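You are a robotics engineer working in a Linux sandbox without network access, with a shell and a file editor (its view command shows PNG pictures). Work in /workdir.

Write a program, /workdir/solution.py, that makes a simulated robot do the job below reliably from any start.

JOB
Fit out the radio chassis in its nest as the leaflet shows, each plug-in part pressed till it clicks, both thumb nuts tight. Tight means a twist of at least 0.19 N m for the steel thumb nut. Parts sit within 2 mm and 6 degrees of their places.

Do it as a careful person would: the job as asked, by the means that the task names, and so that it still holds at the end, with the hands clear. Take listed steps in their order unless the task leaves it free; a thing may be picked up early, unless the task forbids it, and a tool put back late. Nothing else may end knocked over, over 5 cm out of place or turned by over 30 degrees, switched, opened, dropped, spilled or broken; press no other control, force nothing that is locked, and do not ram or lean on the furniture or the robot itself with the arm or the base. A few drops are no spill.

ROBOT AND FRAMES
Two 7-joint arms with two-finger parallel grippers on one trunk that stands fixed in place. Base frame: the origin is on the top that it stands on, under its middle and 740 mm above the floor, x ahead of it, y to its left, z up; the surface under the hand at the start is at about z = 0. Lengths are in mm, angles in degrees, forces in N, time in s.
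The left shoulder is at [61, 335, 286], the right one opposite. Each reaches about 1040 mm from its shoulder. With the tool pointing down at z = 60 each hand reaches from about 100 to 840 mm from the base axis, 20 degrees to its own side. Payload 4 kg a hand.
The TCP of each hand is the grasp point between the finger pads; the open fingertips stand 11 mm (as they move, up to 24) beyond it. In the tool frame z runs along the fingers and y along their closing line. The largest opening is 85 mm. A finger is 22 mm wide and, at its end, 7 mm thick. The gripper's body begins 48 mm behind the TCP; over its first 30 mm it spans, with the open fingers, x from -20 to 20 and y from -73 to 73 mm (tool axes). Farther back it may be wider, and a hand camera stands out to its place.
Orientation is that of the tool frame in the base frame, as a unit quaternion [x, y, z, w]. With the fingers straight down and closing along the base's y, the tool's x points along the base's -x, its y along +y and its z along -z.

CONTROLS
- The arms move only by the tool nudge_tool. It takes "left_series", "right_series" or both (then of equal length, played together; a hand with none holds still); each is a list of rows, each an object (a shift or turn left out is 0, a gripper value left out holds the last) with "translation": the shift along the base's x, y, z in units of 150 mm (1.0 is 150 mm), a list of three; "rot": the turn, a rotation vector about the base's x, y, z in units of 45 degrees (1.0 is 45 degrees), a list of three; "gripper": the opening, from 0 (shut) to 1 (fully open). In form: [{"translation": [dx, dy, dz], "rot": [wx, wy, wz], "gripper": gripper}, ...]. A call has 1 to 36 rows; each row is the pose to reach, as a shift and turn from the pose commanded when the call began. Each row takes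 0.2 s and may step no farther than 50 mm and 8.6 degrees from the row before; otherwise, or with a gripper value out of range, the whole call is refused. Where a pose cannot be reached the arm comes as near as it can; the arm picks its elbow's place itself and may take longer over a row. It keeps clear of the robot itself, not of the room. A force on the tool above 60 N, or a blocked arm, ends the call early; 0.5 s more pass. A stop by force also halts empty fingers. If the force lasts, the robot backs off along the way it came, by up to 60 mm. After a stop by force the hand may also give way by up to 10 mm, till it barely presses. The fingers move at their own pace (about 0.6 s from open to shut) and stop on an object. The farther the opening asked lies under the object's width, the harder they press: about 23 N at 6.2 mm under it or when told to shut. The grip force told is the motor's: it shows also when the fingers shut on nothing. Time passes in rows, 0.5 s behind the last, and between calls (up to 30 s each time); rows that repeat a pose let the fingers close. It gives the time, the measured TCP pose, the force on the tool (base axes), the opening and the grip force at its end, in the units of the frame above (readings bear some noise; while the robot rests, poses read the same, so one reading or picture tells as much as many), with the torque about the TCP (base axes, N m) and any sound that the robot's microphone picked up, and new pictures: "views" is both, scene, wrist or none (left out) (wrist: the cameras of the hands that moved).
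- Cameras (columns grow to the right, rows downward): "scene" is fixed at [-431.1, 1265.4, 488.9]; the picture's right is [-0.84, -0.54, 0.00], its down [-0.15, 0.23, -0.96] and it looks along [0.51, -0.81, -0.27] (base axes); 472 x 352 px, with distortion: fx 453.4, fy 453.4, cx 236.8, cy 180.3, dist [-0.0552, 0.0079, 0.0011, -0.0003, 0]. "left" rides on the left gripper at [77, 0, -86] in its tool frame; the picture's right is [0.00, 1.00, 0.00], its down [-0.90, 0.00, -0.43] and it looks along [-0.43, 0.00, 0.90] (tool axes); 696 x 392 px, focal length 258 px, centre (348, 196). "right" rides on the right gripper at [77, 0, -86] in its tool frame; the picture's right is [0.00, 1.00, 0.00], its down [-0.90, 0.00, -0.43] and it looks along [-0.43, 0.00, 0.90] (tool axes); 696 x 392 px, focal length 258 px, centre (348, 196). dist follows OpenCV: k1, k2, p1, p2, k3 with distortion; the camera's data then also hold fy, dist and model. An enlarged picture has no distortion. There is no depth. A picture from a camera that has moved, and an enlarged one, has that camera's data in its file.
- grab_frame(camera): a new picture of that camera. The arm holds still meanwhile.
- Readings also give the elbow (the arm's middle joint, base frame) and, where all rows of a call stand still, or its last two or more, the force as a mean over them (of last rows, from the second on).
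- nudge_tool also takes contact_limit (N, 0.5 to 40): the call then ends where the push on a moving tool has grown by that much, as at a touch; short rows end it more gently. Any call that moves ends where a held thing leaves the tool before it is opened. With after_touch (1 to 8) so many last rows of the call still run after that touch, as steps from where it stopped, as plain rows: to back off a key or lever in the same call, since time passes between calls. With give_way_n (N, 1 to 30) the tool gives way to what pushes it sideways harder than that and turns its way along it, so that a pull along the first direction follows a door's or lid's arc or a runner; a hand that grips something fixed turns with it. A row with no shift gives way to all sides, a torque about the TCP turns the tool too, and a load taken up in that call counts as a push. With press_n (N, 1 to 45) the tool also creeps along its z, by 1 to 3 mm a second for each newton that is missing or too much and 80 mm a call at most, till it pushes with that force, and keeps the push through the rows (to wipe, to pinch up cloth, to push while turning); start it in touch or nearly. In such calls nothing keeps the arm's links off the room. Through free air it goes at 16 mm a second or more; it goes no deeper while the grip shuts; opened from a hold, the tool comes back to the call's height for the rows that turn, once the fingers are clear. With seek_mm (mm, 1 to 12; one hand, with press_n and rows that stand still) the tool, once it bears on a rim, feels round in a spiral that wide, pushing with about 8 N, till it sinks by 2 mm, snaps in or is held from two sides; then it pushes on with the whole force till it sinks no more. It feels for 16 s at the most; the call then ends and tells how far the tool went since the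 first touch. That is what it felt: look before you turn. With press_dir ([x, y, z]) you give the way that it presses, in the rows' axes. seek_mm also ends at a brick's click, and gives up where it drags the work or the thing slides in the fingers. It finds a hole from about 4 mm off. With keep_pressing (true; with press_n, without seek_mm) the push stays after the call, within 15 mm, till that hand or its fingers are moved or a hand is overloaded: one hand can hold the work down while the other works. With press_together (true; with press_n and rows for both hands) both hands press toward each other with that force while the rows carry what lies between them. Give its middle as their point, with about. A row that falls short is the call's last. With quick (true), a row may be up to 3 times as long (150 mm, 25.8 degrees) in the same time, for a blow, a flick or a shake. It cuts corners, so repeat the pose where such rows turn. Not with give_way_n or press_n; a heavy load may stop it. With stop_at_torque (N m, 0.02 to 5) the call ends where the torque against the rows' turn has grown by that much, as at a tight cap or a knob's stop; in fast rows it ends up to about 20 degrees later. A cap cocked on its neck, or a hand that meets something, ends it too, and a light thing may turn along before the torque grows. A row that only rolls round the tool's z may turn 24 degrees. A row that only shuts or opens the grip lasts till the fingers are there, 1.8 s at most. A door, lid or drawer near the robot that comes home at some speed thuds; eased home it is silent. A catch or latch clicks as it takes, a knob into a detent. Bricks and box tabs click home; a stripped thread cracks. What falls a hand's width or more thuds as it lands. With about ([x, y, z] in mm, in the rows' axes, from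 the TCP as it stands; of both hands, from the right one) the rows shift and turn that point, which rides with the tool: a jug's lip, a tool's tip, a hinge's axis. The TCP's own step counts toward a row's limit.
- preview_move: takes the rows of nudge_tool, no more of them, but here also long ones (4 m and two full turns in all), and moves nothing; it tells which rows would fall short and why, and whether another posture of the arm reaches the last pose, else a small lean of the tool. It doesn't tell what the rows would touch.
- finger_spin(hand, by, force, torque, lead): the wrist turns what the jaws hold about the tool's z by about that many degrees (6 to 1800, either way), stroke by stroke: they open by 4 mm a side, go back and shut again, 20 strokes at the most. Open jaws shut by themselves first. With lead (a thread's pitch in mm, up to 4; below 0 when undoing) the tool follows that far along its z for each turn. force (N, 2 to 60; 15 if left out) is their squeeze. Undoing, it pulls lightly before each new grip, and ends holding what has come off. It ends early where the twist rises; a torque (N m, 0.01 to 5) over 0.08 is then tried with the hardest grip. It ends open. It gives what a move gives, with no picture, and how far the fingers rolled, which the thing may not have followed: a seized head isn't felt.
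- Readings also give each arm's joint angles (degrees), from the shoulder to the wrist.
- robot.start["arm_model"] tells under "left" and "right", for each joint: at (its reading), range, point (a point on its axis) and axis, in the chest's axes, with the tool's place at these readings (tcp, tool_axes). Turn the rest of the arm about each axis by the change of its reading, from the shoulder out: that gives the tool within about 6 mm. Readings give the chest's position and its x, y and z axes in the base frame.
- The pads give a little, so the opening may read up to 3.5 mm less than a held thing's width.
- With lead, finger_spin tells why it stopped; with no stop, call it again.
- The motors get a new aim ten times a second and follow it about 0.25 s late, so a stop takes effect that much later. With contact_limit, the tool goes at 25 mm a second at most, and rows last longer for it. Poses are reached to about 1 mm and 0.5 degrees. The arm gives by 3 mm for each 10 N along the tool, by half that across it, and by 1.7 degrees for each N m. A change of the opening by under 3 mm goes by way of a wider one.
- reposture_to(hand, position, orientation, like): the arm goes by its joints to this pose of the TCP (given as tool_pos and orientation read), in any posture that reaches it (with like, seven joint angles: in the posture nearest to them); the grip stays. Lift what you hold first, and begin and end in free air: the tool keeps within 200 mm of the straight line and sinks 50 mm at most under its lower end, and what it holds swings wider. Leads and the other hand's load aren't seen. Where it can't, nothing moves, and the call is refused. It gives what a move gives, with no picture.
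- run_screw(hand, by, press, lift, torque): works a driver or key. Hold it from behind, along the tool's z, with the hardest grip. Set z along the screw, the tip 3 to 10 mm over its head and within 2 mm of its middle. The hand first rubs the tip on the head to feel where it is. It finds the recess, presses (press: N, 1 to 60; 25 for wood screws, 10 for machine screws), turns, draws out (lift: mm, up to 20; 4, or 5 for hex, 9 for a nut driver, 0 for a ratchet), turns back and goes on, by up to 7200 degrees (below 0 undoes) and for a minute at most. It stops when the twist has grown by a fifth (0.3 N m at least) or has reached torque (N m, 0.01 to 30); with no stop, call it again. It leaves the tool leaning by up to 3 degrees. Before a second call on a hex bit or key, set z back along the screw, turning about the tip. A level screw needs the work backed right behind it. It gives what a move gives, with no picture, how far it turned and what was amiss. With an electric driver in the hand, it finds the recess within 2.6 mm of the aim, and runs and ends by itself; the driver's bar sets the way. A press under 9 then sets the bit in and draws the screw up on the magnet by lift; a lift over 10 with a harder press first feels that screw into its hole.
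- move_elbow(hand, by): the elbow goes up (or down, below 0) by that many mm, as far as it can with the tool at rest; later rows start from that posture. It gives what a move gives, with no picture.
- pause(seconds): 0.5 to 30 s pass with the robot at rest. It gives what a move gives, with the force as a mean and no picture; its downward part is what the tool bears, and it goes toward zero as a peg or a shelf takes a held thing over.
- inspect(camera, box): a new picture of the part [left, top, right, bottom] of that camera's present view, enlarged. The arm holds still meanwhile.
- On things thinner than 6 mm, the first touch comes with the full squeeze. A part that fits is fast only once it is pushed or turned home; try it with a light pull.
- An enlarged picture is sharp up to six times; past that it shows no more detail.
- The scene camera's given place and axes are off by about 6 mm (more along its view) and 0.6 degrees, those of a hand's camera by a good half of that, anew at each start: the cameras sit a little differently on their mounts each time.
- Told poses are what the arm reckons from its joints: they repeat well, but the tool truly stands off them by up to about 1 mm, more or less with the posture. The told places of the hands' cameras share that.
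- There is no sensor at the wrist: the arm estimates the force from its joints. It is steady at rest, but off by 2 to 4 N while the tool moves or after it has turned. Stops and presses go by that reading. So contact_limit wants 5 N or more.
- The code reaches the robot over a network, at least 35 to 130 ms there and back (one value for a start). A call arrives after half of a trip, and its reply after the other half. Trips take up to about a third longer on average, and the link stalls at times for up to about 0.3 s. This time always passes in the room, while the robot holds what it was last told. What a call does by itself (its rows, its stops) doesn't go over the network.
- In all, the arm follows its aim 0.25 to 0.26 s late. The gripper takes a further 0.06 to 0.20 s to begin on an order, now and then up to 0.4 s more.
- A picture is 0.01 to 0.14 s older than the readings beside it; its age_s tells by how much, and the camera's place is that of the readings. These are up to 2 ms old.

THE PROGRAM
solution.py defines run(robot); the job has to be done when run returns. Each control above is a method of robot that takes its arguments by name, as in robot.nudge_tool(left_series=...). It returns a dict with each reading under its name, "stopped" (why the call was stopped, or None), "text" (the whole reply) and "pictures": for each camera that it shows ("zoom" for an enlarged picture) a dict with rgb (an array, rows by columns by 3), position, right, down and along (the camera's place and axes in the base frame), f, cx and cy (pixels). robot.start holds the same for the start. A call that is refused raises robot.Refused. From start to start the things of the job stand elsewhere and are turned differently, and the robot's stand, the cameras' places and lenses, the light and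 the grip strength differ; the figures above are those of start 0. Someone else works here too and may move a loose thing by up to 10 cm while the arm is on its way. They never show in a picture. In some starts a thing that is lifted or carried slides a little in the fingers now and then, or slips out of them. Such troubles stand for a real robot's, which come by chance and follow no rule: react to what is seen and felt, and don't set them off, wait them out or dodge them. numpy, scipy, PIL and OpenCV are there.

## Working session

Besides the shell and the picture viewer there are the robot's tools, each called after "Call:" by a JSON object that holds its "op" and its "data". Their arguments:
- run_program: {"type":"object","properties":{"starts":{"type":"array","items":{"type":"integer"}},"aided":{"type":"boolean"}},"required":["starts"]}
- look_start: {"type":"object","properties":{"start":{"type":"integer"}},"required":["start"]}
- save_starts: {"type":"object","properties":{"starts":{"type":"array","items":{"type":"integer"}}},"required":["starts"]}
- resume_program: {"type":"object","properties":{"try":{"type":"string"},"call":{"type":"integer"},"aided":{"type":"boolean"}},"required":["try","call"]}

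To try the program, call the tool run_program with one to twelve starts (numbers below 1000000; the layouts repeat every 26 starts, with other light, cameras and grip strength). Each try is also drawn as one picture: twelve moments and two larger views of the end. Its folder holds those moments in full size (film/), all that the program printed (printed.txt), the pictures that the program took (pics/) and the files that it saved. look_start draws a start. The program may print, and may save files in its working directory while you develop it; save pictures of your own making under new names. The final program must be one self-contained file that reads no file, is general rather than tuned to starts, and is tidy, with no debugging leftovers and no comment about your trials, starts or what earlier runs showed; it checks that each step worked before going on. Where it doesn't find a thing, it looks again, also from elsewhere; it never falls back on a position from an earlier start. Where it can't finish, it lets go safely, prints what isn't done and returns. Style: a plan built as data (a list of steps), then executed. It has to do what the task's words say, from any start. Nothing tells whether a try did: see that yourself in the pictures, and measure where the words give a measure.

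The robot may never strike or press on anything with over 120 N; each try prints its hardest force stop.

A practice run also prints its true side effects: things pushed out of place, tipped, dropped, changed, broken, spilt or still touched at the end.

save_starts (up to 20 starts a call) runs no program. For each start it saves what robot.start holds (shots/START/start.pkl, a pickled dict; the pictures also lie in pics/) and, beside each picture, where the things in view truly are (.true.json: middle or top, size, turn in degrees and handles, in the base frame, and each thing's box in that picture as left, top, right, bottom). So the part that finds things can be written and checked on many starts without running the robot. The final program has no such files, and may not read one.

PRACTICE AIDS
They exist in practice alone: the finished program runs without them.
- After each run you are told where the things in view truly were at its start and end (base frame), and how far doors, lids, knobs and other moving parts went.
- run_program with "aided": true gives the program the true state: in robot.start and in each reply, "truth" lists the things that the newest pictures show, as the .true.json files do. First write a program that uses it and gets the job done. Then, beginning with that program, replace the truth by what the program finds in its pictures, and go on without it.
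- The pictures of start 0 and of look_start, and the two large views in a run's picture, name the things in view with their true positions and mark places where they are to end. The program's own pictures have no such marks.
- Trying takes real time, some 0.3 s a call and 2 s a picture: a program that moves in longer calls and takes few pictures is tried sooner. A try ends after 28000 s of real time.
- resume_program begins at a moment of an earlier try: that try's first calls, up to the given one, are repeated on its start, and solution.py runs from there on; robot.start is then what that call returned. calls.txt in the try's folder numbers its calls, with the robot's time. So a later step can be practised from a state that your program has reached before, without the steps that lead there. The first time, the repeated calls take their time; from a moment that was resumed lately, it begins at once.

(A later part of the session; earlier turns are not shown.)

View /workdir/pics/m.png

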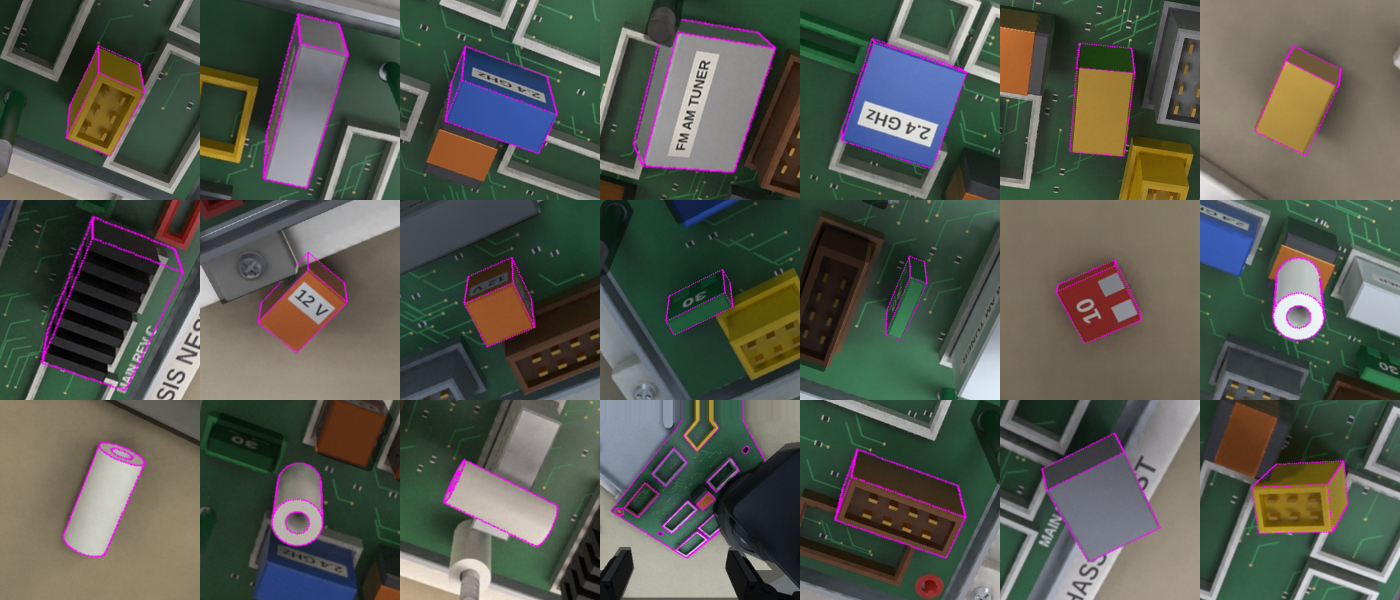

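```bash
cd /workdir; wc -l src/*.py; cat build.sh; ls dev; ls runs | tail -30
```

```text
   104 src/a_head.py
   214 src/b_shape.py
    68 src/c_fit.py
   150 src/d_parts.py
   162 src/e_body.py
   300 src/f_ways.py
   237 src/g_sight.py
   166 src/h_arm.py
   341 src/i_cell.py
   313 src/j_job.py
  2055 total
#!/bin/bash
# build.sh final | MAIN
cd /workdir
if [ "$1" = final ]; then cat src/*.py | grep -v '# dev$' > solution.py; else (cat src/*.py dev/wrap.py; cat $2 </dev/null; echo "MAIN = $1") > solution.py; fi
python3 -c "import ast;ast.parse(open('solution.py').read())"
a0.py
a1.py
a2.py
a3.py
a4.py
a5.py
b1.py
b2.py
b3.py
b4.py
b5.py
b6.py
ba.py
ba_board.py
ba_ch.py
ba_parts.py
base0.py
bench.py
benches.pkl
blind.py
board_fit.pkl
bs.sh
c1.py
c2.py
c3.py
ch_fit.pkl
col0.py
drop_data.py
e1.py
e2.py
e3.py
ed.py
h1.py
h2.py
k1.py
l1.py
l2.py
lg.sh
lib.py
m1.py
m2.py
m3.py
m4.py
mast.py
mock.py
mont.py
n1.py
n2.py
ortho.py
p1.py
p2.py
p3.py
pr.sh
probe.py
probe2.py
r1.py
r2.py
rect.py
rooms.pkl
route_cases.pkl
s1.py
sl.py
st1.py
t1.py
t2.py
t3.py
t3b.py
t4.py
t5.py
t_common.py
tmask.py
v1.py
v2.py
wrap.py
028_start148
028_start149
028_start150
028_start153
028_start154
028_start155
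030_start159
030_start160
030_start161
030_start164
030_start165
030_start166
030_start168
030_start170
030_start172
030_start176
030_start177
030_start181
031_start182
031_start183
031_start184
031_start185
031_start186
031_start187
031_start188
031_start189
031_start190
031_start191
031_start192
031_start193
```

```bash
cd /workdir; cat src/a_head.py src/b_shape.py src/c_fit.py
```

```text
"""Fit out the radio chassis: board, plug-in parts, spacers, bridge and thumb nuts.

Lengths are in mm, angles in degrees, forces in N. A pose is a 4 x 4 matrix in the base frame.
"""
import contextlib
import copy
import heapq
import itertools
import re
from dataclasses import dataclass, replace

import cv2
import numpy as np
from scipy.spatial.distance import cdist
from scipy.spatial.transform import Rotation


class Trouble(Exception):
    """An action did not give what it should have; it may be tried again."""


class Blocked(Trouble):
    """An arm did not get to where it should go."""


class Failure(Exception):
    """The job cannot go on."""


# ---------------------------------------------------------------- poses

def unit(v):
    return np.asarray(v, float) / np.linalg.norm(v)


def wrap(angle):
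    return (angle + 180.0) % 360.0 - 180.0


def pose_of(shift=(0, 0, 0), turn=(0, 0, 0)):
    """The pose with that shift and rotation vector."""
    pose = np.eye(4)
    pose[:3, :3] = cv2.Rodrigues(np.radians(np.asarray(turn, float)))[0]
    pose[:3, 3] = shift
    return pose


def at(x=0.0, y=0.0, z=0.0, yaw=0.0):
    return pose_of((x, y, z), (0, 0, yaw))


def turn_of(pose):
    return Rotation.from_matrix(pose[:3, :3]).as_rotvec(degrees=True)


def yaw_of(pose):
    return np.degrees(np.arctan2(pose[1, 0], pose[0, 0]))


def tilt_of(pose):
    """The angle between a pose's z and the vertical, up or down."""
    return np.degrees(np.arccos(min(1.0, abs(pose[2, 2]))))


def is_upright(pose):
    return pose[2, 2] > 0.9


def inverse(pose):
    return np.linalg.inv(pose)


def apply(pose, points):
    return np.asarray(points, float) @ pose[:3, :3].T + pose[:3, 3]


def shifted(pose, by):
    """The pose moved along the base's axes."""
    return pose_of(by) @ pose


def swung(pose, point, yaw):
    """The pose turned about the vertical through a point."""
    return at(*point, yaw) @ shifted(pose, -point)


def gap(a, b):
    """The distance and the angle between two poses."""
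    return np.linalg.norm(a[:3, 3] - b[:3, 3]), np.linalg.norm(turn_of(inverse(a) @ b))


def between(a, b, share):
    pose = pose_of(turn=share * turn_of(b @ inverse(a))) @ a
    pose[:3, 3] = a[:3, 3] + share * (b[:3, 3] - a[:3, 3])
    return pose


def corners(low, high):
    return np.array(list(itertools.product(*zip(low, high))), float)


X, Y, Z = np.eye(3)
DOWN = pose_of(turn=(0, 180, 0))


# ---------------------------------------------------------------- shapes and their fit to pictures

class Shape:
    """A rigid thing as points on its edges, and boxes that hide what lies behind them.

    Each point has a tangent, the normals of the two faces that meet there, a sign (1: the first
    face is the lighter in red, -1: the darker, 0: either) and a flag for smooth sides, which show
    only as an outline.
    """

    def __init__(self, step):
        self.step = step
        self.rows = np.zeros((0, 14))
        self.boxes = np.zeros((0, 2, 3))

    def line(self, a, b, face, other, sign=0, smooth=False):
        a, b = np.asarray(a, float), np.asarray(b, float)
        count = max(1, round(np.linalg.norm(b - a) / self.step))
        points = a + np.outer((np.arange(count) + 0.5) / count, b - a)
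        rest = np.tile(np.r_[unit(b - a), face, other, sign, smooth], (count, 1))
        self.rows = np.vstack([self.rows, np.hstack([points, rest])])
        return self

    def rect(self, x, y, length, width, z, sign=0, face=Z, outward=1):
        for out, half, along, reach in ((X, length / 2, Y, width / 2), (Y, width / 2, X, length / 2)):
            for side in (1, -1):
                middle = np.array([x, y, z]) + side * half * out
                self.line(middle - reach * along, middle + reach * along, face, outward * side * out, sign)
        return self

    def circle(self, x, y, diameter, z, sign=0, face=Z, outward=1):
        count = max(12, round(np.pi * diameter / self.step))
        for angle in np.arange(count) * 2 * np.pi / count:
            out = np.array([np.cos(angle), np.sin(angle), 0])
            point, along = np.array([x, y, z]) + out * diameter / 2, np.cross(Z, out) * 0.01
            self.line(point - along, point + along, face, outward * out, sign)
        return self

    def block(self, x, y, length, width, low, high):
        box = [[x - length / 2, y - width / 2, low], [x + length / 2, y + width / 2, high]]
        self.boxes = np.concatenate([self.boxes, [box]])
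        return self

    def box(self, x, y, length, width, low, high):
        self.rect(x, y, length, width, high).rect(x, y, length, width, low, face=-Z)
        for i, j in itertools.product((1, -1), repeat=2):
            px, py = x + i * length / 2, y + j * width / 2
            self.line((px, py, low), (px, py, high), i * X, j * Y)
        return self.block(x, y, length, width, low, high)

    def cylinder(self, x, y, diameter, low, high, top=True):
        self.circle(x, y, diameter, low, face=-Z)
        if top:
            self.circle(x, y, diameter, high)
        for angle in np.arange(36) * 10.0:
            px, py, _ = apply(at(x, y, 0, angle), X * diameter / 2)
            self.line((px, py, low), (px, py, high), at(yaw=angle - 5)[:3, 0], at(yaw=angle + 5)[:3, 0], smooth=True)
        self.block(x, y, 0.7 * diameter, 0.7 * diameter, low, high)
        return self.block(x, y, 0.92 * diameter, 0.38 * diameter, low, high).block(x, y, 0.38 * diameter, 0.92 * diameter, low, high)

    def bore(self, diameter, z, face):
        return self.circle(0, 0, diameter, z, face=face, outward=-1)

    def above(self, z):
        """The part of this shape over a level."""
        part = copy.copy(self)
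        part.rows = self.rows[self.rows[:, 2] > z]
        return part

    def seen_from(self, eye):
        """The rows that show from a point given in the shape's own frame."""
        sight = eye - self.rows[:, :3]
        facing = np.stack([(sight * self.rows[:, k:k + 3]).sum(1) > 0 for k in (6, 9)])
        shown = np.where(self.rows[:, 13] > 0, facing[0] != facing[1], facing.any(0))
        rows, sight = self.rows[shown], sight[shown]
        if not len(self.boxes):
            return rows
        inner = self.boxes + [[0.15], [-0.15]]
        cuts = (inner[None] - rows[:, None, None, :3]) / (sight + 1e-9)[:, None, None]
        enter, leave = cuts.min(2).max(2), cuts.max(2).min(2)
        return rows[~((leave > np.maximum(enter, 0)) & (enter < 1)).any(1)]


def tint_of(rgb):
    """A colour as red against green, blue against green and brightness, all in logarithms."""
    logs = np.log(rgb + 8.0)
    return np.stack([logs[..., 0] - logs[..., 1], logs[..., 2] - logs[..., 1], logs.mean(-1)], -1)


def is_bare(tints):
    return (np.hypot(1.5 * tints[..., 0], tints[..., 1]) < 0.085) & (tints[..., 2] > -0.8) & (tints[..., 2] < 0.5)


class View:
    """A picture with its camera; `hidden` marks the pixels that are of no use."""

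    def __init__(self, picture, mount=None):
        self.rgb = np.asarray(picture["rgb"], np.float32)
        if picture.get("dist") is not None:
            lens = [[picture["f"], 0, picture["cx"] - 0.5], [0, picture["fy"], picture["cy"] - 0.5], [0, 0, 1]]
            self.rgb = cv2.undistort(self.rgb, np.array(lens), np.array(picture["dist"], float))
        self.told = np.eye(4)
        self.told[:3] = np.array([picture[k] for k in ("right", "down", "along", "position")]).T
        self.told[:3, :3] = Rotation.from_matrix(self.told[:3, :3]).as_matrix()
        self.pose = self.told if mount is None else self.told @ mount
        self.f = picture["f"]
        self.middle = np.array([picture["cx"], picture["cy"]]) - 0.5
        self.hidden = np.zeros(self.rgb.shape[:2], np.uint8)
        self.soft = cv2.GaussianBlur(self.rgb, (0, 0), 0.8)
        self.fields = {}
        self.tints = self.bare = None

    def compare(self, bench):
        """Sets each pixel's tint against the bench's, and marks those that show bare bench."""
        self.tints = tint_of(self.soft) - np.float32(bench)
        alike = is_bare(self.tints) & (self.hidden == 0)
        if alike.mean() > 0.1:
            self.tints -= np.median(self.tints[alike][::7], 0)
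        self.bare = is_bare(self.tints)
        return self

    def silhouette(self):
        """This view with bare bench light and all else dark."""
        plain = copy.copy(self)
        plain.soft = cv2.GaussianBlur(np.repeat(self.bare[..., None] * np.float32(100), 3, 2), (0, 0), 1.0)
        return plain

    def pixels(self):
        return np.stack(np.indices(self.hidden.shape)[::-1], -1)

    def read(self, layer, pixels):
        """The values of a layer of the picture at some pixels."""
        return layer[np.rint(pixels[..., 1]).astype(int).clip(0, len(layer) - 1),
                     np.rint(pixels[..., 0]).astype(int).clip(0, layer.shape[1] - 1)]

    @property
    def eye(self):
        return self.pose[:3, 3]

    def project(self, points, camera=None):
        local = apply(inverse(self.pose if camera is None else camera), points)
        return self.middle + self.f * local[..., :2] / np.maximum(local[..., 2:], 1.0)

    def on_plane(self, pixels, z):
        """Where the rays of some pixels meet the level z."""
        flat = (np.asarray(pixels, float) - self.middle) / self.f
        rays = np.concatenate([flat, np.ones(flat.shape[:-1] + (1,))], -1) @ self.pose[:3, :3].T
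        return self.eye + rays * (z - self.eye[2]) / np.minimum(rays[..., 2:], -1e-3)

    def scale(self, point):
        """Pixels per mm at a point."""
        return self.f / max(20.0, (point - self.eye) @ self.pose[:3, 2])

    def shows(self, pixels, margin=0):
        inside = ((pixels >= margin) & (pixels < np.array(self.hidden.shape[::-1]) - margin)).all(-1)
        return inside & (self.read(self.hidden, pixels) == 0)

    def cover(self, points, margin, layer=None):
        """A layer in which the outline of some points is filled, with a margin (mm) round it."""
        layer = np.zeros_like(self.hidden) if layer is None else layer
        depths = (points - self.eye) @ self.pose[:3, 2]
        ahead, behind = depths > 10, depths <= 10
        shares = (depths[ahead, None] - 10) / (depths[ahead, None] - depths[behind])
        cuts = points[ahead, None] + shares[..., None] * (points[behind] - points[ahead, None])
        if ahead.any():
            hull = cv2.convexHull(np.rint(self.project(np.vstack([points[ahead], *cuts]))).astype(np.int32))
            cv2.fillConvexPoly(layer, hull, 1)
            cv2.polylines(layer, [hull], True, 1, 1 + min(80, int(2 * margin * self.f / depths[ahead].max())))
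        return layer

    def hide(self, points, margin=2.0):
        self.cover(points, margin, self.hidden)

    def colours(self, pixels):
        pixels = np.asarray(pixels, np.float32)
        flat = pixels.reshape(len(pixels), -1, 2)
        return cv2.remap(self.soft, flat, None, cv2.INTER_LINEAR,
                         borderMode=cv2.BORDER_REPLICATE).reshape(pixels.shape[:-1] + (3,))

    def outline(self, shape, pose):
        """The rows of a shape that face the camera, their pixels and their outward normals there."""
        rows = shape.seen_from(apply(inverse(pose), self.eye))
        pixels = self.project(apply(pose, rows[:, :3]))
        along = self.project(apply(pose, rows[:, :3] + 0.1 * rows[:, 3:6])) - pixels
        out = self.project(apply(pose, rows[:, :3] + 0.1 * rows[:, 9:12])) - pixels
        normals = along[:, ::-1] * [1, -1] / (np.linalg.norm(along, axis=1, keepdims=True) + 1e-9)
        return rows, pixels, normals * np.where((normals * out).sum(1) < 0, -1, 1)[:, None]

    def match(self, shape, pose, reach):
        """For a shape's edge points: the best step in colour within reach (mm) across each."""
        rows, pixels, normals = self.outline(shape, pose)
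        keep = self.shows(pixels, 3)
        rows, pixels, normals = rows[keep], pixels[keep], normals[keep]
        if not len(rows):
            return np.zeros((0, 3)), normals, np.zeros(0), np.zeros(0)
        spread = max(1.2, reach * self.scale(apply(pose, rows[:, :3].mean(0))) / 2)
        offsets = np.arange(-int(2 * spread) - 3, int(2 * spread) + 4)
        across = pixels[:, None] + offsets[None, :, None] * normals[:, None]
        aside = normals[:, None, ::-1] * [1.5, -1.5]
        profile = (self.colours(across) + self.colours(across + aside) + self.colours(across - aside)) / 3
        steps = profile[:, :-2] - profile[:, 2:]
        sign = rows[:, 12:13]
        strength = np.where(sign == 0, np.linalg.norm(steps @ CONTRAST, axis=2), np.maximum(0, sign * steps[..., 0]))
        before, here, after = strength[:, :-2], strength[:, 1:-1], strength[:, 2:]
        peaks = np.where((here >= before) & (here > after) & (here > 4.0), here, 0)
        best = (np.sqrt(peaks) * np.exp(-0.5 * (offsets[2:-2] / spread) ** 2)).argmax(1)
        pick = np.arange(len(rows)), best
        fine = 0.5 * (before[pick] - after[pick]) / np.minimum(before[pick] - 2 * here[pick] + after[pick], -1e-6)
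        found = (pixels * normals).sum(1) + offsets[2:-2][best] + fine.clip(-1, 1)
        return rows[:, :3], normals, found, np.minimum(1.0, peaks[pick] / 12.0)


CONTRAST = np.array([[0.33, 0.34, 0.33], [0.9, -0.9, 0.0], [0.45, 0.45, -0.9]]).T


def fit(views, shape, place, slack, reaches):
    """Fits numbers x, each within about its slack of 0, so that place(x, view) puts the shape on its edges.

    Gives x and the share of the shape's visible edge points that then lie on an edge.
    """
    slack = np.asarray(slack, float)
    x = np.zeros(len(slack))
    for reach in reaches:
        poses = [place(x * slack, view) for view in views]
        matches = [view.match(shape, pose, reach) for view, pose in zip(views, poses)]
        spreads = [max(0.5, reach * view.scale(pose[:3, 3]) / 4) for view, pose in zip(views, poses)]
        weight = np.concatenate([match[3] for match in matches])

        def misses(guess):
            return np.concatenate([
                ((view.project(apply(place(guess * slack, view), points)) * normals).sum(1) - found) / spread
                for view, (points, normals, found, _), spread in zip(views, matches, spreads)])

        miss = misses(x)
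        slopes = np.stack([(misses(x + 1e-3 * step) - miss) / 1e-3 for step in np.eye(len(x))], 1)
        start = x
        for _ in range(5):
            now = miss + slopes @ (x - start)
            trust = 0.2 * weight / (1 + now ** 2)
            x = x - np.linalg.solve(slopes.T @ (slopes * trust[:, None]) + np.eye(len(x)), slopes.T @ (trust * now) + x)
    return x * slack, (weight / (1 + (misses(x) / 2) ** 4)).sum() / max(20, len(weight))


def refine(views, shape, pose, slack, reaches):
    """The pose of a shape near a guess; slack holds three shifts and three turns in its own axes."""
    x, quality = fit(views, shape, lambda x, _: pose @ pose_of(x[:3], x[3:]), slack, reaches)
    return pose @ pose_of(x[:3], x[3:]), quality


def edge_field(view, shrink):
    """How clearly an edge runs through each pixel of a shrunken view, for eight directions."""
    if shrink not in view.fields:
        small = cv2.resize(view.soft, None, fx=1 / shrink, fy=1 / shrink, interpolation=cv2.INTER_AREA) @ np.float32(CONTRAST)
        across, down = (cv2.Sobel(small, cv2.CV_32F, k, 1 - k) / 4 for k in (1, 0))
        slopes = np.stack([np.linalg.norm(across * np.cos(a) + down * np.sin(a), axis=2) for a in np.arange(8) * np.pi / 8])
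        clear = np.clip((slopes - np.roll(slopes, 4, axis=0) * 1.5 - 2) / 16, 0, 1).astype(np.float32)
        view.fields[shrink] = np.stack([cv2.GaussianBlur(layer, (0, 0), 0.7) for layer in clear])
    return view.fields[shrink]


def edge_scores(view, shape, pose, shifts, step):
    """How well a shape's outline lies on edges, to within about a step (mm), for each of some shifts of its pose."""
    shrink = max(1, round(0.7 * step * view.scale(pose[:3, 3])))
    edges = edge_field(view, shrink)
    rows, _, normals = view.outline(shape, pose)
    thin = max(1, len(rows) // 120)
    rows, normals = rows[::thin], normals[::thin]
    pixels = view.project(apply(pose, rows[:, :3]) + shifts[:, None])
    direction = np.rint(np.arctan2(normals[:, 1], normals[:, 0]) * 8 / np.pi).astype(int) % 8
    u, v = (((pixels[..., k] + 0.5) / shrink).astype(int).clip(0, edges.shape[2 - k] - 1) for k in (0, 1))
    return np.where(view.shows(pixels), edges[direction, v, u], 0.15).mean(1)


def search(views, shape, guesses, radius, step, rises=(0,)):
    """Slides each guess over a grid, at some heights; gives the best place for each, the best of all first."""
    line = np.arange(-round(radius / step), round(radius / step) + 1) * step
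    shifts, results = np.array(list(itertools.product(line, line, rises)), float), []
    for pose in guesses:
        scores = sum(edge_scores(view, shape, pose, shifts, step) for view in views)
        results.append((scores.max(), shifted(pose, shifts[scores.argmax()])))
    return [pose for _, pose in sorted(results, key=lambda result: -result[0])]
```

```bash
cd /workdir; cat src/d_parts.py src/e_body.py
```

```text
# ---------------------------------------------------------------- the things of the job and the plan

@dataclass(eq=False)
class Kind:
    """A kind of thing, in its own frame: the origin under its middle, x along it, z up."""
    name: str
    size: tuple                 # length, width, height
    tint: tuple                 # the colour of its top against the bench's, see tint_of
    tips: float = 10.0          # the height of the fingertips that hold it
    rim: float = 7.0            # the height up to which the fingers must leave it free when it is fitted
    symmetry: int = 180         # a turn that leaves it the same; 30 stands for a round thing
    shape: Shape = None
    fallen_shape: Shape = None  # where more of it shows when it is not upright
    blocks: tuple = None        # the room that it takes, as (x, y, length, width, low, high); the last is held
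    marks: tuple = ()           # blocks in which its surface is not plain; they tell its top from its foot
    ups: tuple = (Z, Y, X, -Z)  # the directions in it that may point up when it rests

    def __post_init__(self):
        length, width, height = self.size
        self.round = self.symmetry == 30
        self.shape = self.shape or Shape(0.7).box(0, 0, length, width, 0, height)
        self.blocks = self.blocks or ((0, 0, length, width, 0, height),)
        ring = [at(yaw=yaw)[:2, 0] for yaw in range(0, 360, 15)] if self.round else corners((-1, -1), (1, 1))
        self.hull = np.array([(x + i * length / 2, y + j * width / 2, z)
                              for x, y, length, width, *levels in self.blocks for i, j in ring for z in levels])

    def outer(self, margin=0.0):
        """The corners of the box round it."""
        length, width, height = self.size
        return corners((-length / 2 - margin, -width / 2 - margin, 0), (length / 2 + margin, width / 2 + margin, height))

    def middle(self, pose):
        return apply(pose, self.size[2] / 2 * Z)

    def shape_at(self, pose):
        return self.shape if is_upright(pose) else self.fallen_shape or self.shape

    def up_at(self, pose):
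        return max(self.ups, key=lambda up: up @ pose[2, :3])

    def resting(self, up):
        """Its pose on the bench with that direction up and its middle over the origin."""
        axis = X if abs(up[2]) == 1 else unit(np.cross(up, Z))
        turned = pose_of(turn=np.degrees(np.arccos(up[2])) * axis)
        return shifted(turned, -np.r_[self.middle(turned)[:2], (self.hull @ up).min()])

    def period(self, up):
        """The least turn about the vertical that leaves its outline the same, with that direction up."""
        if abs(up[2]) == 1:
            return self.symmetry
        return 360 if len(self.blocks) > 1 else 90 if np.ptp(np.array(self.size)[up == 0]) == 0 else 180


@dataclass(eq=False)
class Thing:
    kind: Kind
    pose: np.ndarray
    certainty: float = 1.0
    fitted: bool = False


@dataclass(eq=False)
class Step:
    title: str
    action: str                 # lay, plug or screw
    kind: Kind
    place: tuple                # where its origin belongs, in the chassis's frame


BOARD_LEVEL, SOCKET_LEVEL, BRIDGE_LEVEL, NUT_LEVEL, STUD_TOP, STUD_X = 20.0, 21.6, 52.6, 57.6, 68.0, 72.0
RED_PIN = np.array([-77.0, 60.0, 24.0])

BLADES = ((4.6, 0, 5.4, 6, 1, 7.2), (-4.6, 0, 5.4, 6, 1, 7.2))
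BROWN = Kind("brown power connector", (34, 14, 24), (0.27, -0.22, -0.95), marks=((0, 0, 31, 11, 23, 25),))
GREY = Kind("grey speaker connector", (28, 14, 24), (-0.05, 0.15, -0.52), marks=((0, 0, 25, 11, 23, 25),))
YELLOW = Kind("yellow phone connector", (22, 14, 24), (0.13, -1.02, -0.42), marks=((0, 0, 19, 11, 23, 25),))
TUNER = Kind("silver tuner", (42, 13, 30), (-0.09, 0.19, 0.10), tips=16, marks=((0, 0, 28, 14, 18.8, 23),))
WIRELESS = Kind("blue wireless module", (28, 13, 30), (-0.41, 0.72, -0.42), tips=16, marks=((0, 0, 22.5, 14, 17.2, 24.3),))
CAN = Kind("gold shield can", (26, 22, 16), (0.14, -0.53, -0.28), tips=8, rim=5,
           marks=tuple((x, y, 2.4, 2.4, 15, 17) for x in (-8, 0, 8) for y in (-6, 0, 6)))
SINK = Kind("black heat sink", (40, 20, 26), (-0.07, 0.19, -1.4), tips=12, marks=((0, 0, 36, 21, 9, 27),))
RELAY = Kind("orange relay", (15, 15, 22), (0.49, -0.45, -0.30), symmetry=90, ups=(Z, Y, -Z),
             marks=((0, 0, 12, 16, 12, 19), (0, 0, 16, 12, 12, 19)))
GREEN_FUSE = Kind("green blade fuse", (19, 5, 19), (-0.72, -0.27, -0.48), marks=BLADES)
RED_FUSE = Kind("red blade fuse", (19, 5, 19), (0.85, 0.05, -0.55), marks=BLADES)
SPACER = Kind("white spacer", (14, 14, 31), (-0.07, 0.14, 0.29), tips=21, symmetry=30, ups=(Z, Y),
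              shape=Shape(0.6).cylinder(0, 0, 14, 0, 31).bore(6.6, 0, -Z).bore(6.6, 31, Z))
NUT = Kind("steel thumb nut", (25, 25, 17), (-0.07, 0.18, 0.09), tips=8.7, symmetry=30,
           shape=Shape(0.6).circle(0, 0, 23.4, 17).circle(0, 0, 6.5, 17, 1, outward=-1),
           fallen_shape=Shape(0.6).cylinder(0, 0, 13, 0, 7.5, top=False).cylinder(0, 0, 24.6, 7.5, 16.3, top=False)
           .circle(0, 0, 23.4, 17).bore(6.5, 0, -Z).bore(6.5, 17, Z),
           blocks=((0, 0, 12.4, 12.4, 0, 7.5), (0, 0, 24.6, 24.6, 7.5, 17)), ups=(Z, unit((0, 7, 6.5)), Y, -Z))

SOCKETS = [(BROWN, -46, 50), (GREY, 2, 50), (YELLOW, 46, 50), (TUNER, -34, 0), (WIRELESS, 37, 0), (CAN, -14, -47),
           (SINK, -56, -47), (RELAY, 16, -47), (RELAY, 40, -47), (GREEN_FUSE, 67, -30), (RED_FUSE, 67, -56)]
SOCKET_BLOCKS = [(x, y, kind.size[0] + 5.8, kind.size[1] + 5.8, 1.6, 1.6 + kind.rim) for kind, x, y in SOCKETS]


def bridge_shape():
    shape = Shape(1.5).rect(0, 0, 166, 18, 5).rect(0, 0, 98.6, 10.9, 16)
    shape.step = 0.5
    for x in (STUD_X, -STUD_X):
        shape.circle(x, 0, 7.5, 5, 1, outward=-1)
    return shape.block(0, 0, 99, 11, 5, 16).block(0, 0, 166, 18, 0, 5)


def board_shape():
    shape = Shape(2.0).rect(0, 0, 166, 136, 1.2, -1).circle(*RED_PIN[:2], 10, 1.6, 1)
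    shape.circle(STUD_X, 0, 6.8, 1.6).circle(-STUD_X, 0, 6.8, 1.6).rect(5, 0, 18.4, 11.8, 23.65, 1)
    for socket in SOCKET_BLOCKS:
        shape.rect(*socket[:4], socket[5], 1).block(*socket)
    return shape.block(5, 0, 17, 17, 2, 23)


CHASSIS_WALLS = [wall for s in (1, -1) for wall in ((0, 74 * s, 178, 2, 10, 24.9), (88 * s, 0, 2, 150, 10, 24.9))]
CLAMPS = [(96.65 * i, 59 * j, 13.7, 21.6, 10, 18.7) for i in (1, -1) for j in (1, -1)]
STUDS = [(STUD_X * s, 0, 6, 6, 14, STUD_TOP) for s in (1, -1)]


def chassis_shape():
    shape = Shape(2.5).rect(0, 0, 178, 150, 25).rect(0, 0, 173.7, 145.8, 25, 1, outward=-1)
    shape.rect(0, 0, 172.6, 144.1, 14, 1).rect(0, 0, 209.6, 181.8, 10.9, 1)
    shape.step = 1.0
    for wall, clamp in zip(CHASSIS_WALLS, CLAMPS):
        shape.block(*wall).block(*clamp).rect(*clamp[:4], clamp[5])
        shape.circle(*np.sign(clamp[:2]) * [77, 60], 10, 20)
    for i in (1, -1):
        shape.circle(0, 45 * i, 10, 20).circle(STUD_X * i, 0, 4, STUD_TOP)
    return shape.circle(0, 0, 10, 20)


BRIDGE = Kind("hold-down bridge", (166, 18, 16), (-0.08, 0.18, 0.36), tips=7, rim=5, shape=bridge_shape(),
              blocks=((0, 0, 166, 18, 0, 5), (0, 0, 100, 12, 5, 16)), ups=(Z,))
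BOARD = Kind("green main board", (166, 136, 24), (-0.43, -0.2, -0.73), tips=9.6, rim=3, symmetry=360,
             shape=board_shape(), blocks=((0, 0, 166, 136, 0, 2), *SOCKET_BLOCKS, (5, 0, 18, 20, 2, 23.6)), ups=(Z,))
CHASSIS = Kind("chassis", (210, 182, 25), (-0.08, 0.18, 0.2), shape=chassis_shape(),
               blocks=((0, 0, 210, 182, 0, 11), *CHASSIS_WALLS, *CLAMPS, *STUDS), ups=(Z,))

PLAN = [
    Step("board onto the studs, red ring over the red pin", "lay", BOARD, (0, 0, BOARD_LEVEL)),
    *[Step(f"{kind.name} into its socket", "plug", kind, (x, y, SOCKET_LEVEL)) for kind, x, y in SOCKETS],
    Step("first spacer onto its stud", "lay", SPACER, (-STUD_X, 0, SOCKET_LEVEL)),
    Step("second spacer onto its stud", "lay", SPACER, (STUD_X, 0, SOCKET_LEVEL)),
    Step("bridge onto the spacers", "lay", BRIDGE, (0, 0, BRIDGE_LEVEL)),
    Step("first thumb nut tight", "screw", NUT, (-STUD_X, 0, NUT_LEVEL)),
    Step("second thumb nut tight", "screw", NUT, (STUD_X, 0, NUT_LEVEL)),
]
PARTS = [step.kind for step in PLAN]


# ---------------------------------------------------------------- the robot's body and the room

SHOULDER = {"left": np.array([60.0, 330.0, 285.0]), "right": np.array([60.0, -330.0, 285.0])}
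JOINT_SIGN = {"left": np.array([-1, 1, 1, 1, 1, 1, 1]), "right": np.array([1, 1, -1, 1, -1, 1, -1])}
JOINT_LOW, JOINT_HIGH = np.array([[-170, -122, -170, 10, -170, -114, -168], [170, 122, 170, 143, 170, 114, 168]])
UPPER_ARM, FOREARM, HAND = 420.8, 314.3, 309.5
CAMERA = pose_of((77, 0, -86.1), (0, -25.5, 0)) @ at(yaw=90)
FOCAL_LENGTH, PICTURE = 257.7, np.array([696, 392])


def fingertip(opening):
    """How far the fingertips stand beyond the TCP."""
    return np.sqrt(57.0 ** 2 - (opening / 2 - 6) ** 2) - 33.0


def upright_tool(side, x, y, z, roll=0.0):
    """The tool straight down at a point; without roll, its camera is on the side away from the shoulder."""
    return at(x, y, z, np.degrees(np.arctan2(y - SHOULDER[side][1], x - SHOULDER[side][0])) + 180 + roll) @ DOWN


def joints_for(side, pose, swivel=0.0):
    """The joint angles for a tool pose, with the elbow swung that far from its highest place; or None."""
    reach = pose[:3, 3] - HAND * pose[:3, 2] - SHOULDER[side]
    span = np.linalg.norm(reach)
    if not UPPER_ARM - FOREARM < span < UPPER_ARM + FOREARM:
        return None
    along = reach / span
    out = pose_of(turn=-swivel * along)[:3, :3] @ unit(Z - along * along[2])
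    cosine = (UPPER_ARM ** 2 + span ** 2 - FOREARM ** 2) / (2 * span * UPPER_ARM)
    upper, hinge = cosine * along + np.sqrt(1 - cosine ** 2) * out, np.cross(out, along)
    frame = np.stack([np.cross(hinge, upper), hinge, upper], 1)
    bend = np.degrees(np.arccos(np.clip(upper @ (reach - UPPER_ARM * upper) / FOREARM, -1, 1)))
    wrist = (frame @ pose_of(turn=bend * Y)[:3, :3]).T @ pose[:3, :3] * [-1, -1, 1]
    joints = wrap(np.r_[swing_angles(frame, 2), bend, swing_angles(wrist, 0)]) * JOINT_SIGN[side]
    return joints if (joints >= JOINT_LOW).all() and (joints <= JOINT_HIGH).all() else None


def swing_angles(turn, small):
    """A rotation as turns about z, y and z, of which the one with that index is within a right angle."""
    angles = np.degrees([np.arctan2(turn[1, 2], turn[0, 2]), np.arccos(np.clip(turn[2, 2], -1, 1)),
                         np.arctan2(turn[2, 1], -turn[2, 0])])
    return angles if abs(angles[small]) <= 90 else angles * [1, -1, 1] + [180, 0, 180]


def links(side, joints):
    """The elbows, wrists and tool poses for some rows of joint angles."""
    angles = np.atleast_2d(joints) * JOINT_SIGN[side] + [0, 0, 0, 0, 0, 0, 180]
    upper = Rotation.from_euler("ZYZ", angles[:, :3], degrees=True)
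    fore = upper * Rotation.from_euler("YZ", angles[:, 3:5], degrees=True)
    tool = np.tile(np.eye(4), (len(angles), 1, 1))
    tool[:, :3, :3] = (fore * Rotation.from_euler("YZ", angles[:, 5:], degrees=True)).as_matrix()
    elbow = SHOULDER[side] + upper.apply(UPPER_ARM * Z)
    wrist = elbow + fore.apply(FOREARM * Z)
    tool[:, :3, 3] = wrist + HAND * tool[:, :3, 2]
    return elbow, wrist, tool


def hand_balls(opening):
    """The gripper and its camera as balls (x, y, z, radius) in the tool frame."""
    tip, half = fingertip(opening), opening / 2
    balls = [(0, 0, -95, 50), (0, 0, -135, 48), (0, 0, -190, 45), (0, 0, -250, 45), (79, 0, -105, 21)]
    for s in (1, -1):
        balls += [(54, 25 * s, -158, 27), (0, 18 * s, -68, 22), (0, s * (half / 2 + 36), tip - 88, 20)]
        balls += [(x, s * (half + 3.5), tip - up, 3.5) for x in (-7.5, 0, 7.5) for up in (3.5, 12, 21)]
        balls += [(x, s * (half + out), tip - up, r) for x in (-6, 6) for out, up, r in ((5, 30, 6), (9, 41, 8), (22, 52, 10))]
    return np.array(balls, float)


ARM_BALLS = 8


def body_balls(side, joints, hand):
    """A whole arm as balls in the base frame, for each row of joint angles; the hand's come last."""
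    elbow, wrist, tool = links(side, joints)
    chain = [(SHOULDER[side] + share * (elbow - SHOULDER[side]), 52) for share in (0.35, 0.55, 0.75)] + [(elbow, 68)]
    chain += [(elbow + share * (wrist - elbow), 50) for share in (0.25, 0.5, 0.75, 1.0)]
    centres = np.concatenate([np.stack([centre for centre, _ in chain], 1),
                              hand[:, :3] @ tool[:, :3, :3].transpose(0, 2, 1) + tool[:, None, :3, 3]], 1)
    radii = np.r_[[radius for _, radius in chain], hand[:, 3]]
    return np.concatenate([centres, np.broadcast_to(radii[:, None], centres.shape[:2] + (1,))], 2)


@dataclass(eq=False)
class Solid:
    """A box, grown all round by a radius, that the arms keep a margin away from."""
    pose: np.ndarray
    half: tuple
    radius: float = 0.0
    margin: float = 0.0

    def points(self):
        box = corners(-np.array(self.half), self.half)
        return apply(self.pose, (box[:, None] + self.radius * DIRECTIONS).reshape(-1, 3))


DIRECTIONS = np.array([unit(d) for d in itertools.product((-1, 0, 1), repeat=3) if any(d)])


def block_solid(pose, x, y, length, width, low, high, margin=0.0):
    return Solid(pose @ at(x, y, (low + high) / 2), (length / 2, width / 2, (high - low) / 2), margin=margin)


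def ball_solids(balls, margin=0.0):
    return [Solid(at(*ball[:3]), (0, 0, 0), ball[3], margin) for ball in balls]


class Space:
    """Tells how far points are from some solids."""

    def __init__(self, solids):
        frames = inverse(np.array([solid.pose for solid in solids]))
        self.axes, self.origins = frames[:, :3, :3].reshape(-1, 3).T, frames[:, :3, 3].ravel()
        self.halves = np.ravel([solid.half for solid in solids])
        self.radii = np.array([solid.radius + solid.margin for solid in solids])

    def distance(self, points):
        beyond = np.abs(points @ self.axes + self.origins) - self.halves
        x, y, z = beyond[..., 0::3], beyond[..., 1::3], beyond[..., 2::3]
        outside = np.sqrt(np.maximum(x, 0) ** 2 + np.maximum(y, 0) ** 2 + np.maximum(z, 0) ** 2)
        return (outside + np.minimum(np.maximum(np.maximum(x, y), z), 0) - self.radii).min(-1)

    def clearance(self, balls):
        return self.distance(balls[..., :3]) - balls[..., 3]

    def in_sight(self, eye, points):
        """Whether the lines from the eye to some points are free."""
        return self.distance(eye + np.linspace(0.05, 0.95, 13)[:, None, None] * (points - eye)).min(0) > 0


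BENCH_SIZE = np.array([800.0, 1200.0])
LEAFLET_SHEET = np.array([(-210, -97, 1), (210, -97, 1), (210, 38, 265), (-210, 38, 265)], float)

# The arms' bases, and between them a foot with a bracket and a mast that bears a head.
TRUNK = [solid for x, y, _ in SHOULDER.values()
         for solid in (Solid(at(x, y, 85), (0, 0, 85), 46, 16), Solid(at(x, y, 255), (0, 0, 30), 56, 16))]
TRUNK += [Solid(at(0, 0, 0), (0, 0, 36), 50, 7), Solid(at(-5, 0, 97), (75, 28, 10), 0, 7), Solid(at(-78, 0, 102), (14, 14, 0), 20, 6),
          Solid(pose_of((-85, 0, 415), (0, -15, 0)), (0, 0, 323), 16, 14), Solid(at(-140, 0, 815), (45, 55, 75), 8, 20)]


class Room:
    """What is known of the bench and of all that stands on it."""

    def __init__(self, bench, leaflet):
        self.bench, self.leaflet = bench, leaflet
        self.things = []

    def uprights(self):
        """The robot's trunk and the leaflet's stand."""
        sheet = self.leaflet @ pose_of((0, -29.5, 133), (-27.1, 0, 0))
        return TRUNK + [Solid(sheet @ at(0, 25, 0), (210, 25, 149), margin=10),
                        block_solid(self.leaflet, 0, 50, 420, 100, 0, 190, 10)]

    def solids(self, without=None):
        """All that an arm may hit, apart from the other arm; walls run behind the bench and at its right end."""
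        depth, width = BENCH_SIZE
        around = [block_solid(self.bench, 0, 0, 4000, 4000, -100, 0),
                  block_solid(self.bench, depth / 2 + 500, 0, 1000, 4000, 0, 2000, 20),
                  block_solid(self.bench, 0, -width / 2 - 500, 4000, 1000, 0, 2000, 20)]
        return around + self.uprights() + [block_solid(thing.pose, *block) for thing in self.things
                                           if thing is not without for block in thing.kind.blocks]
```

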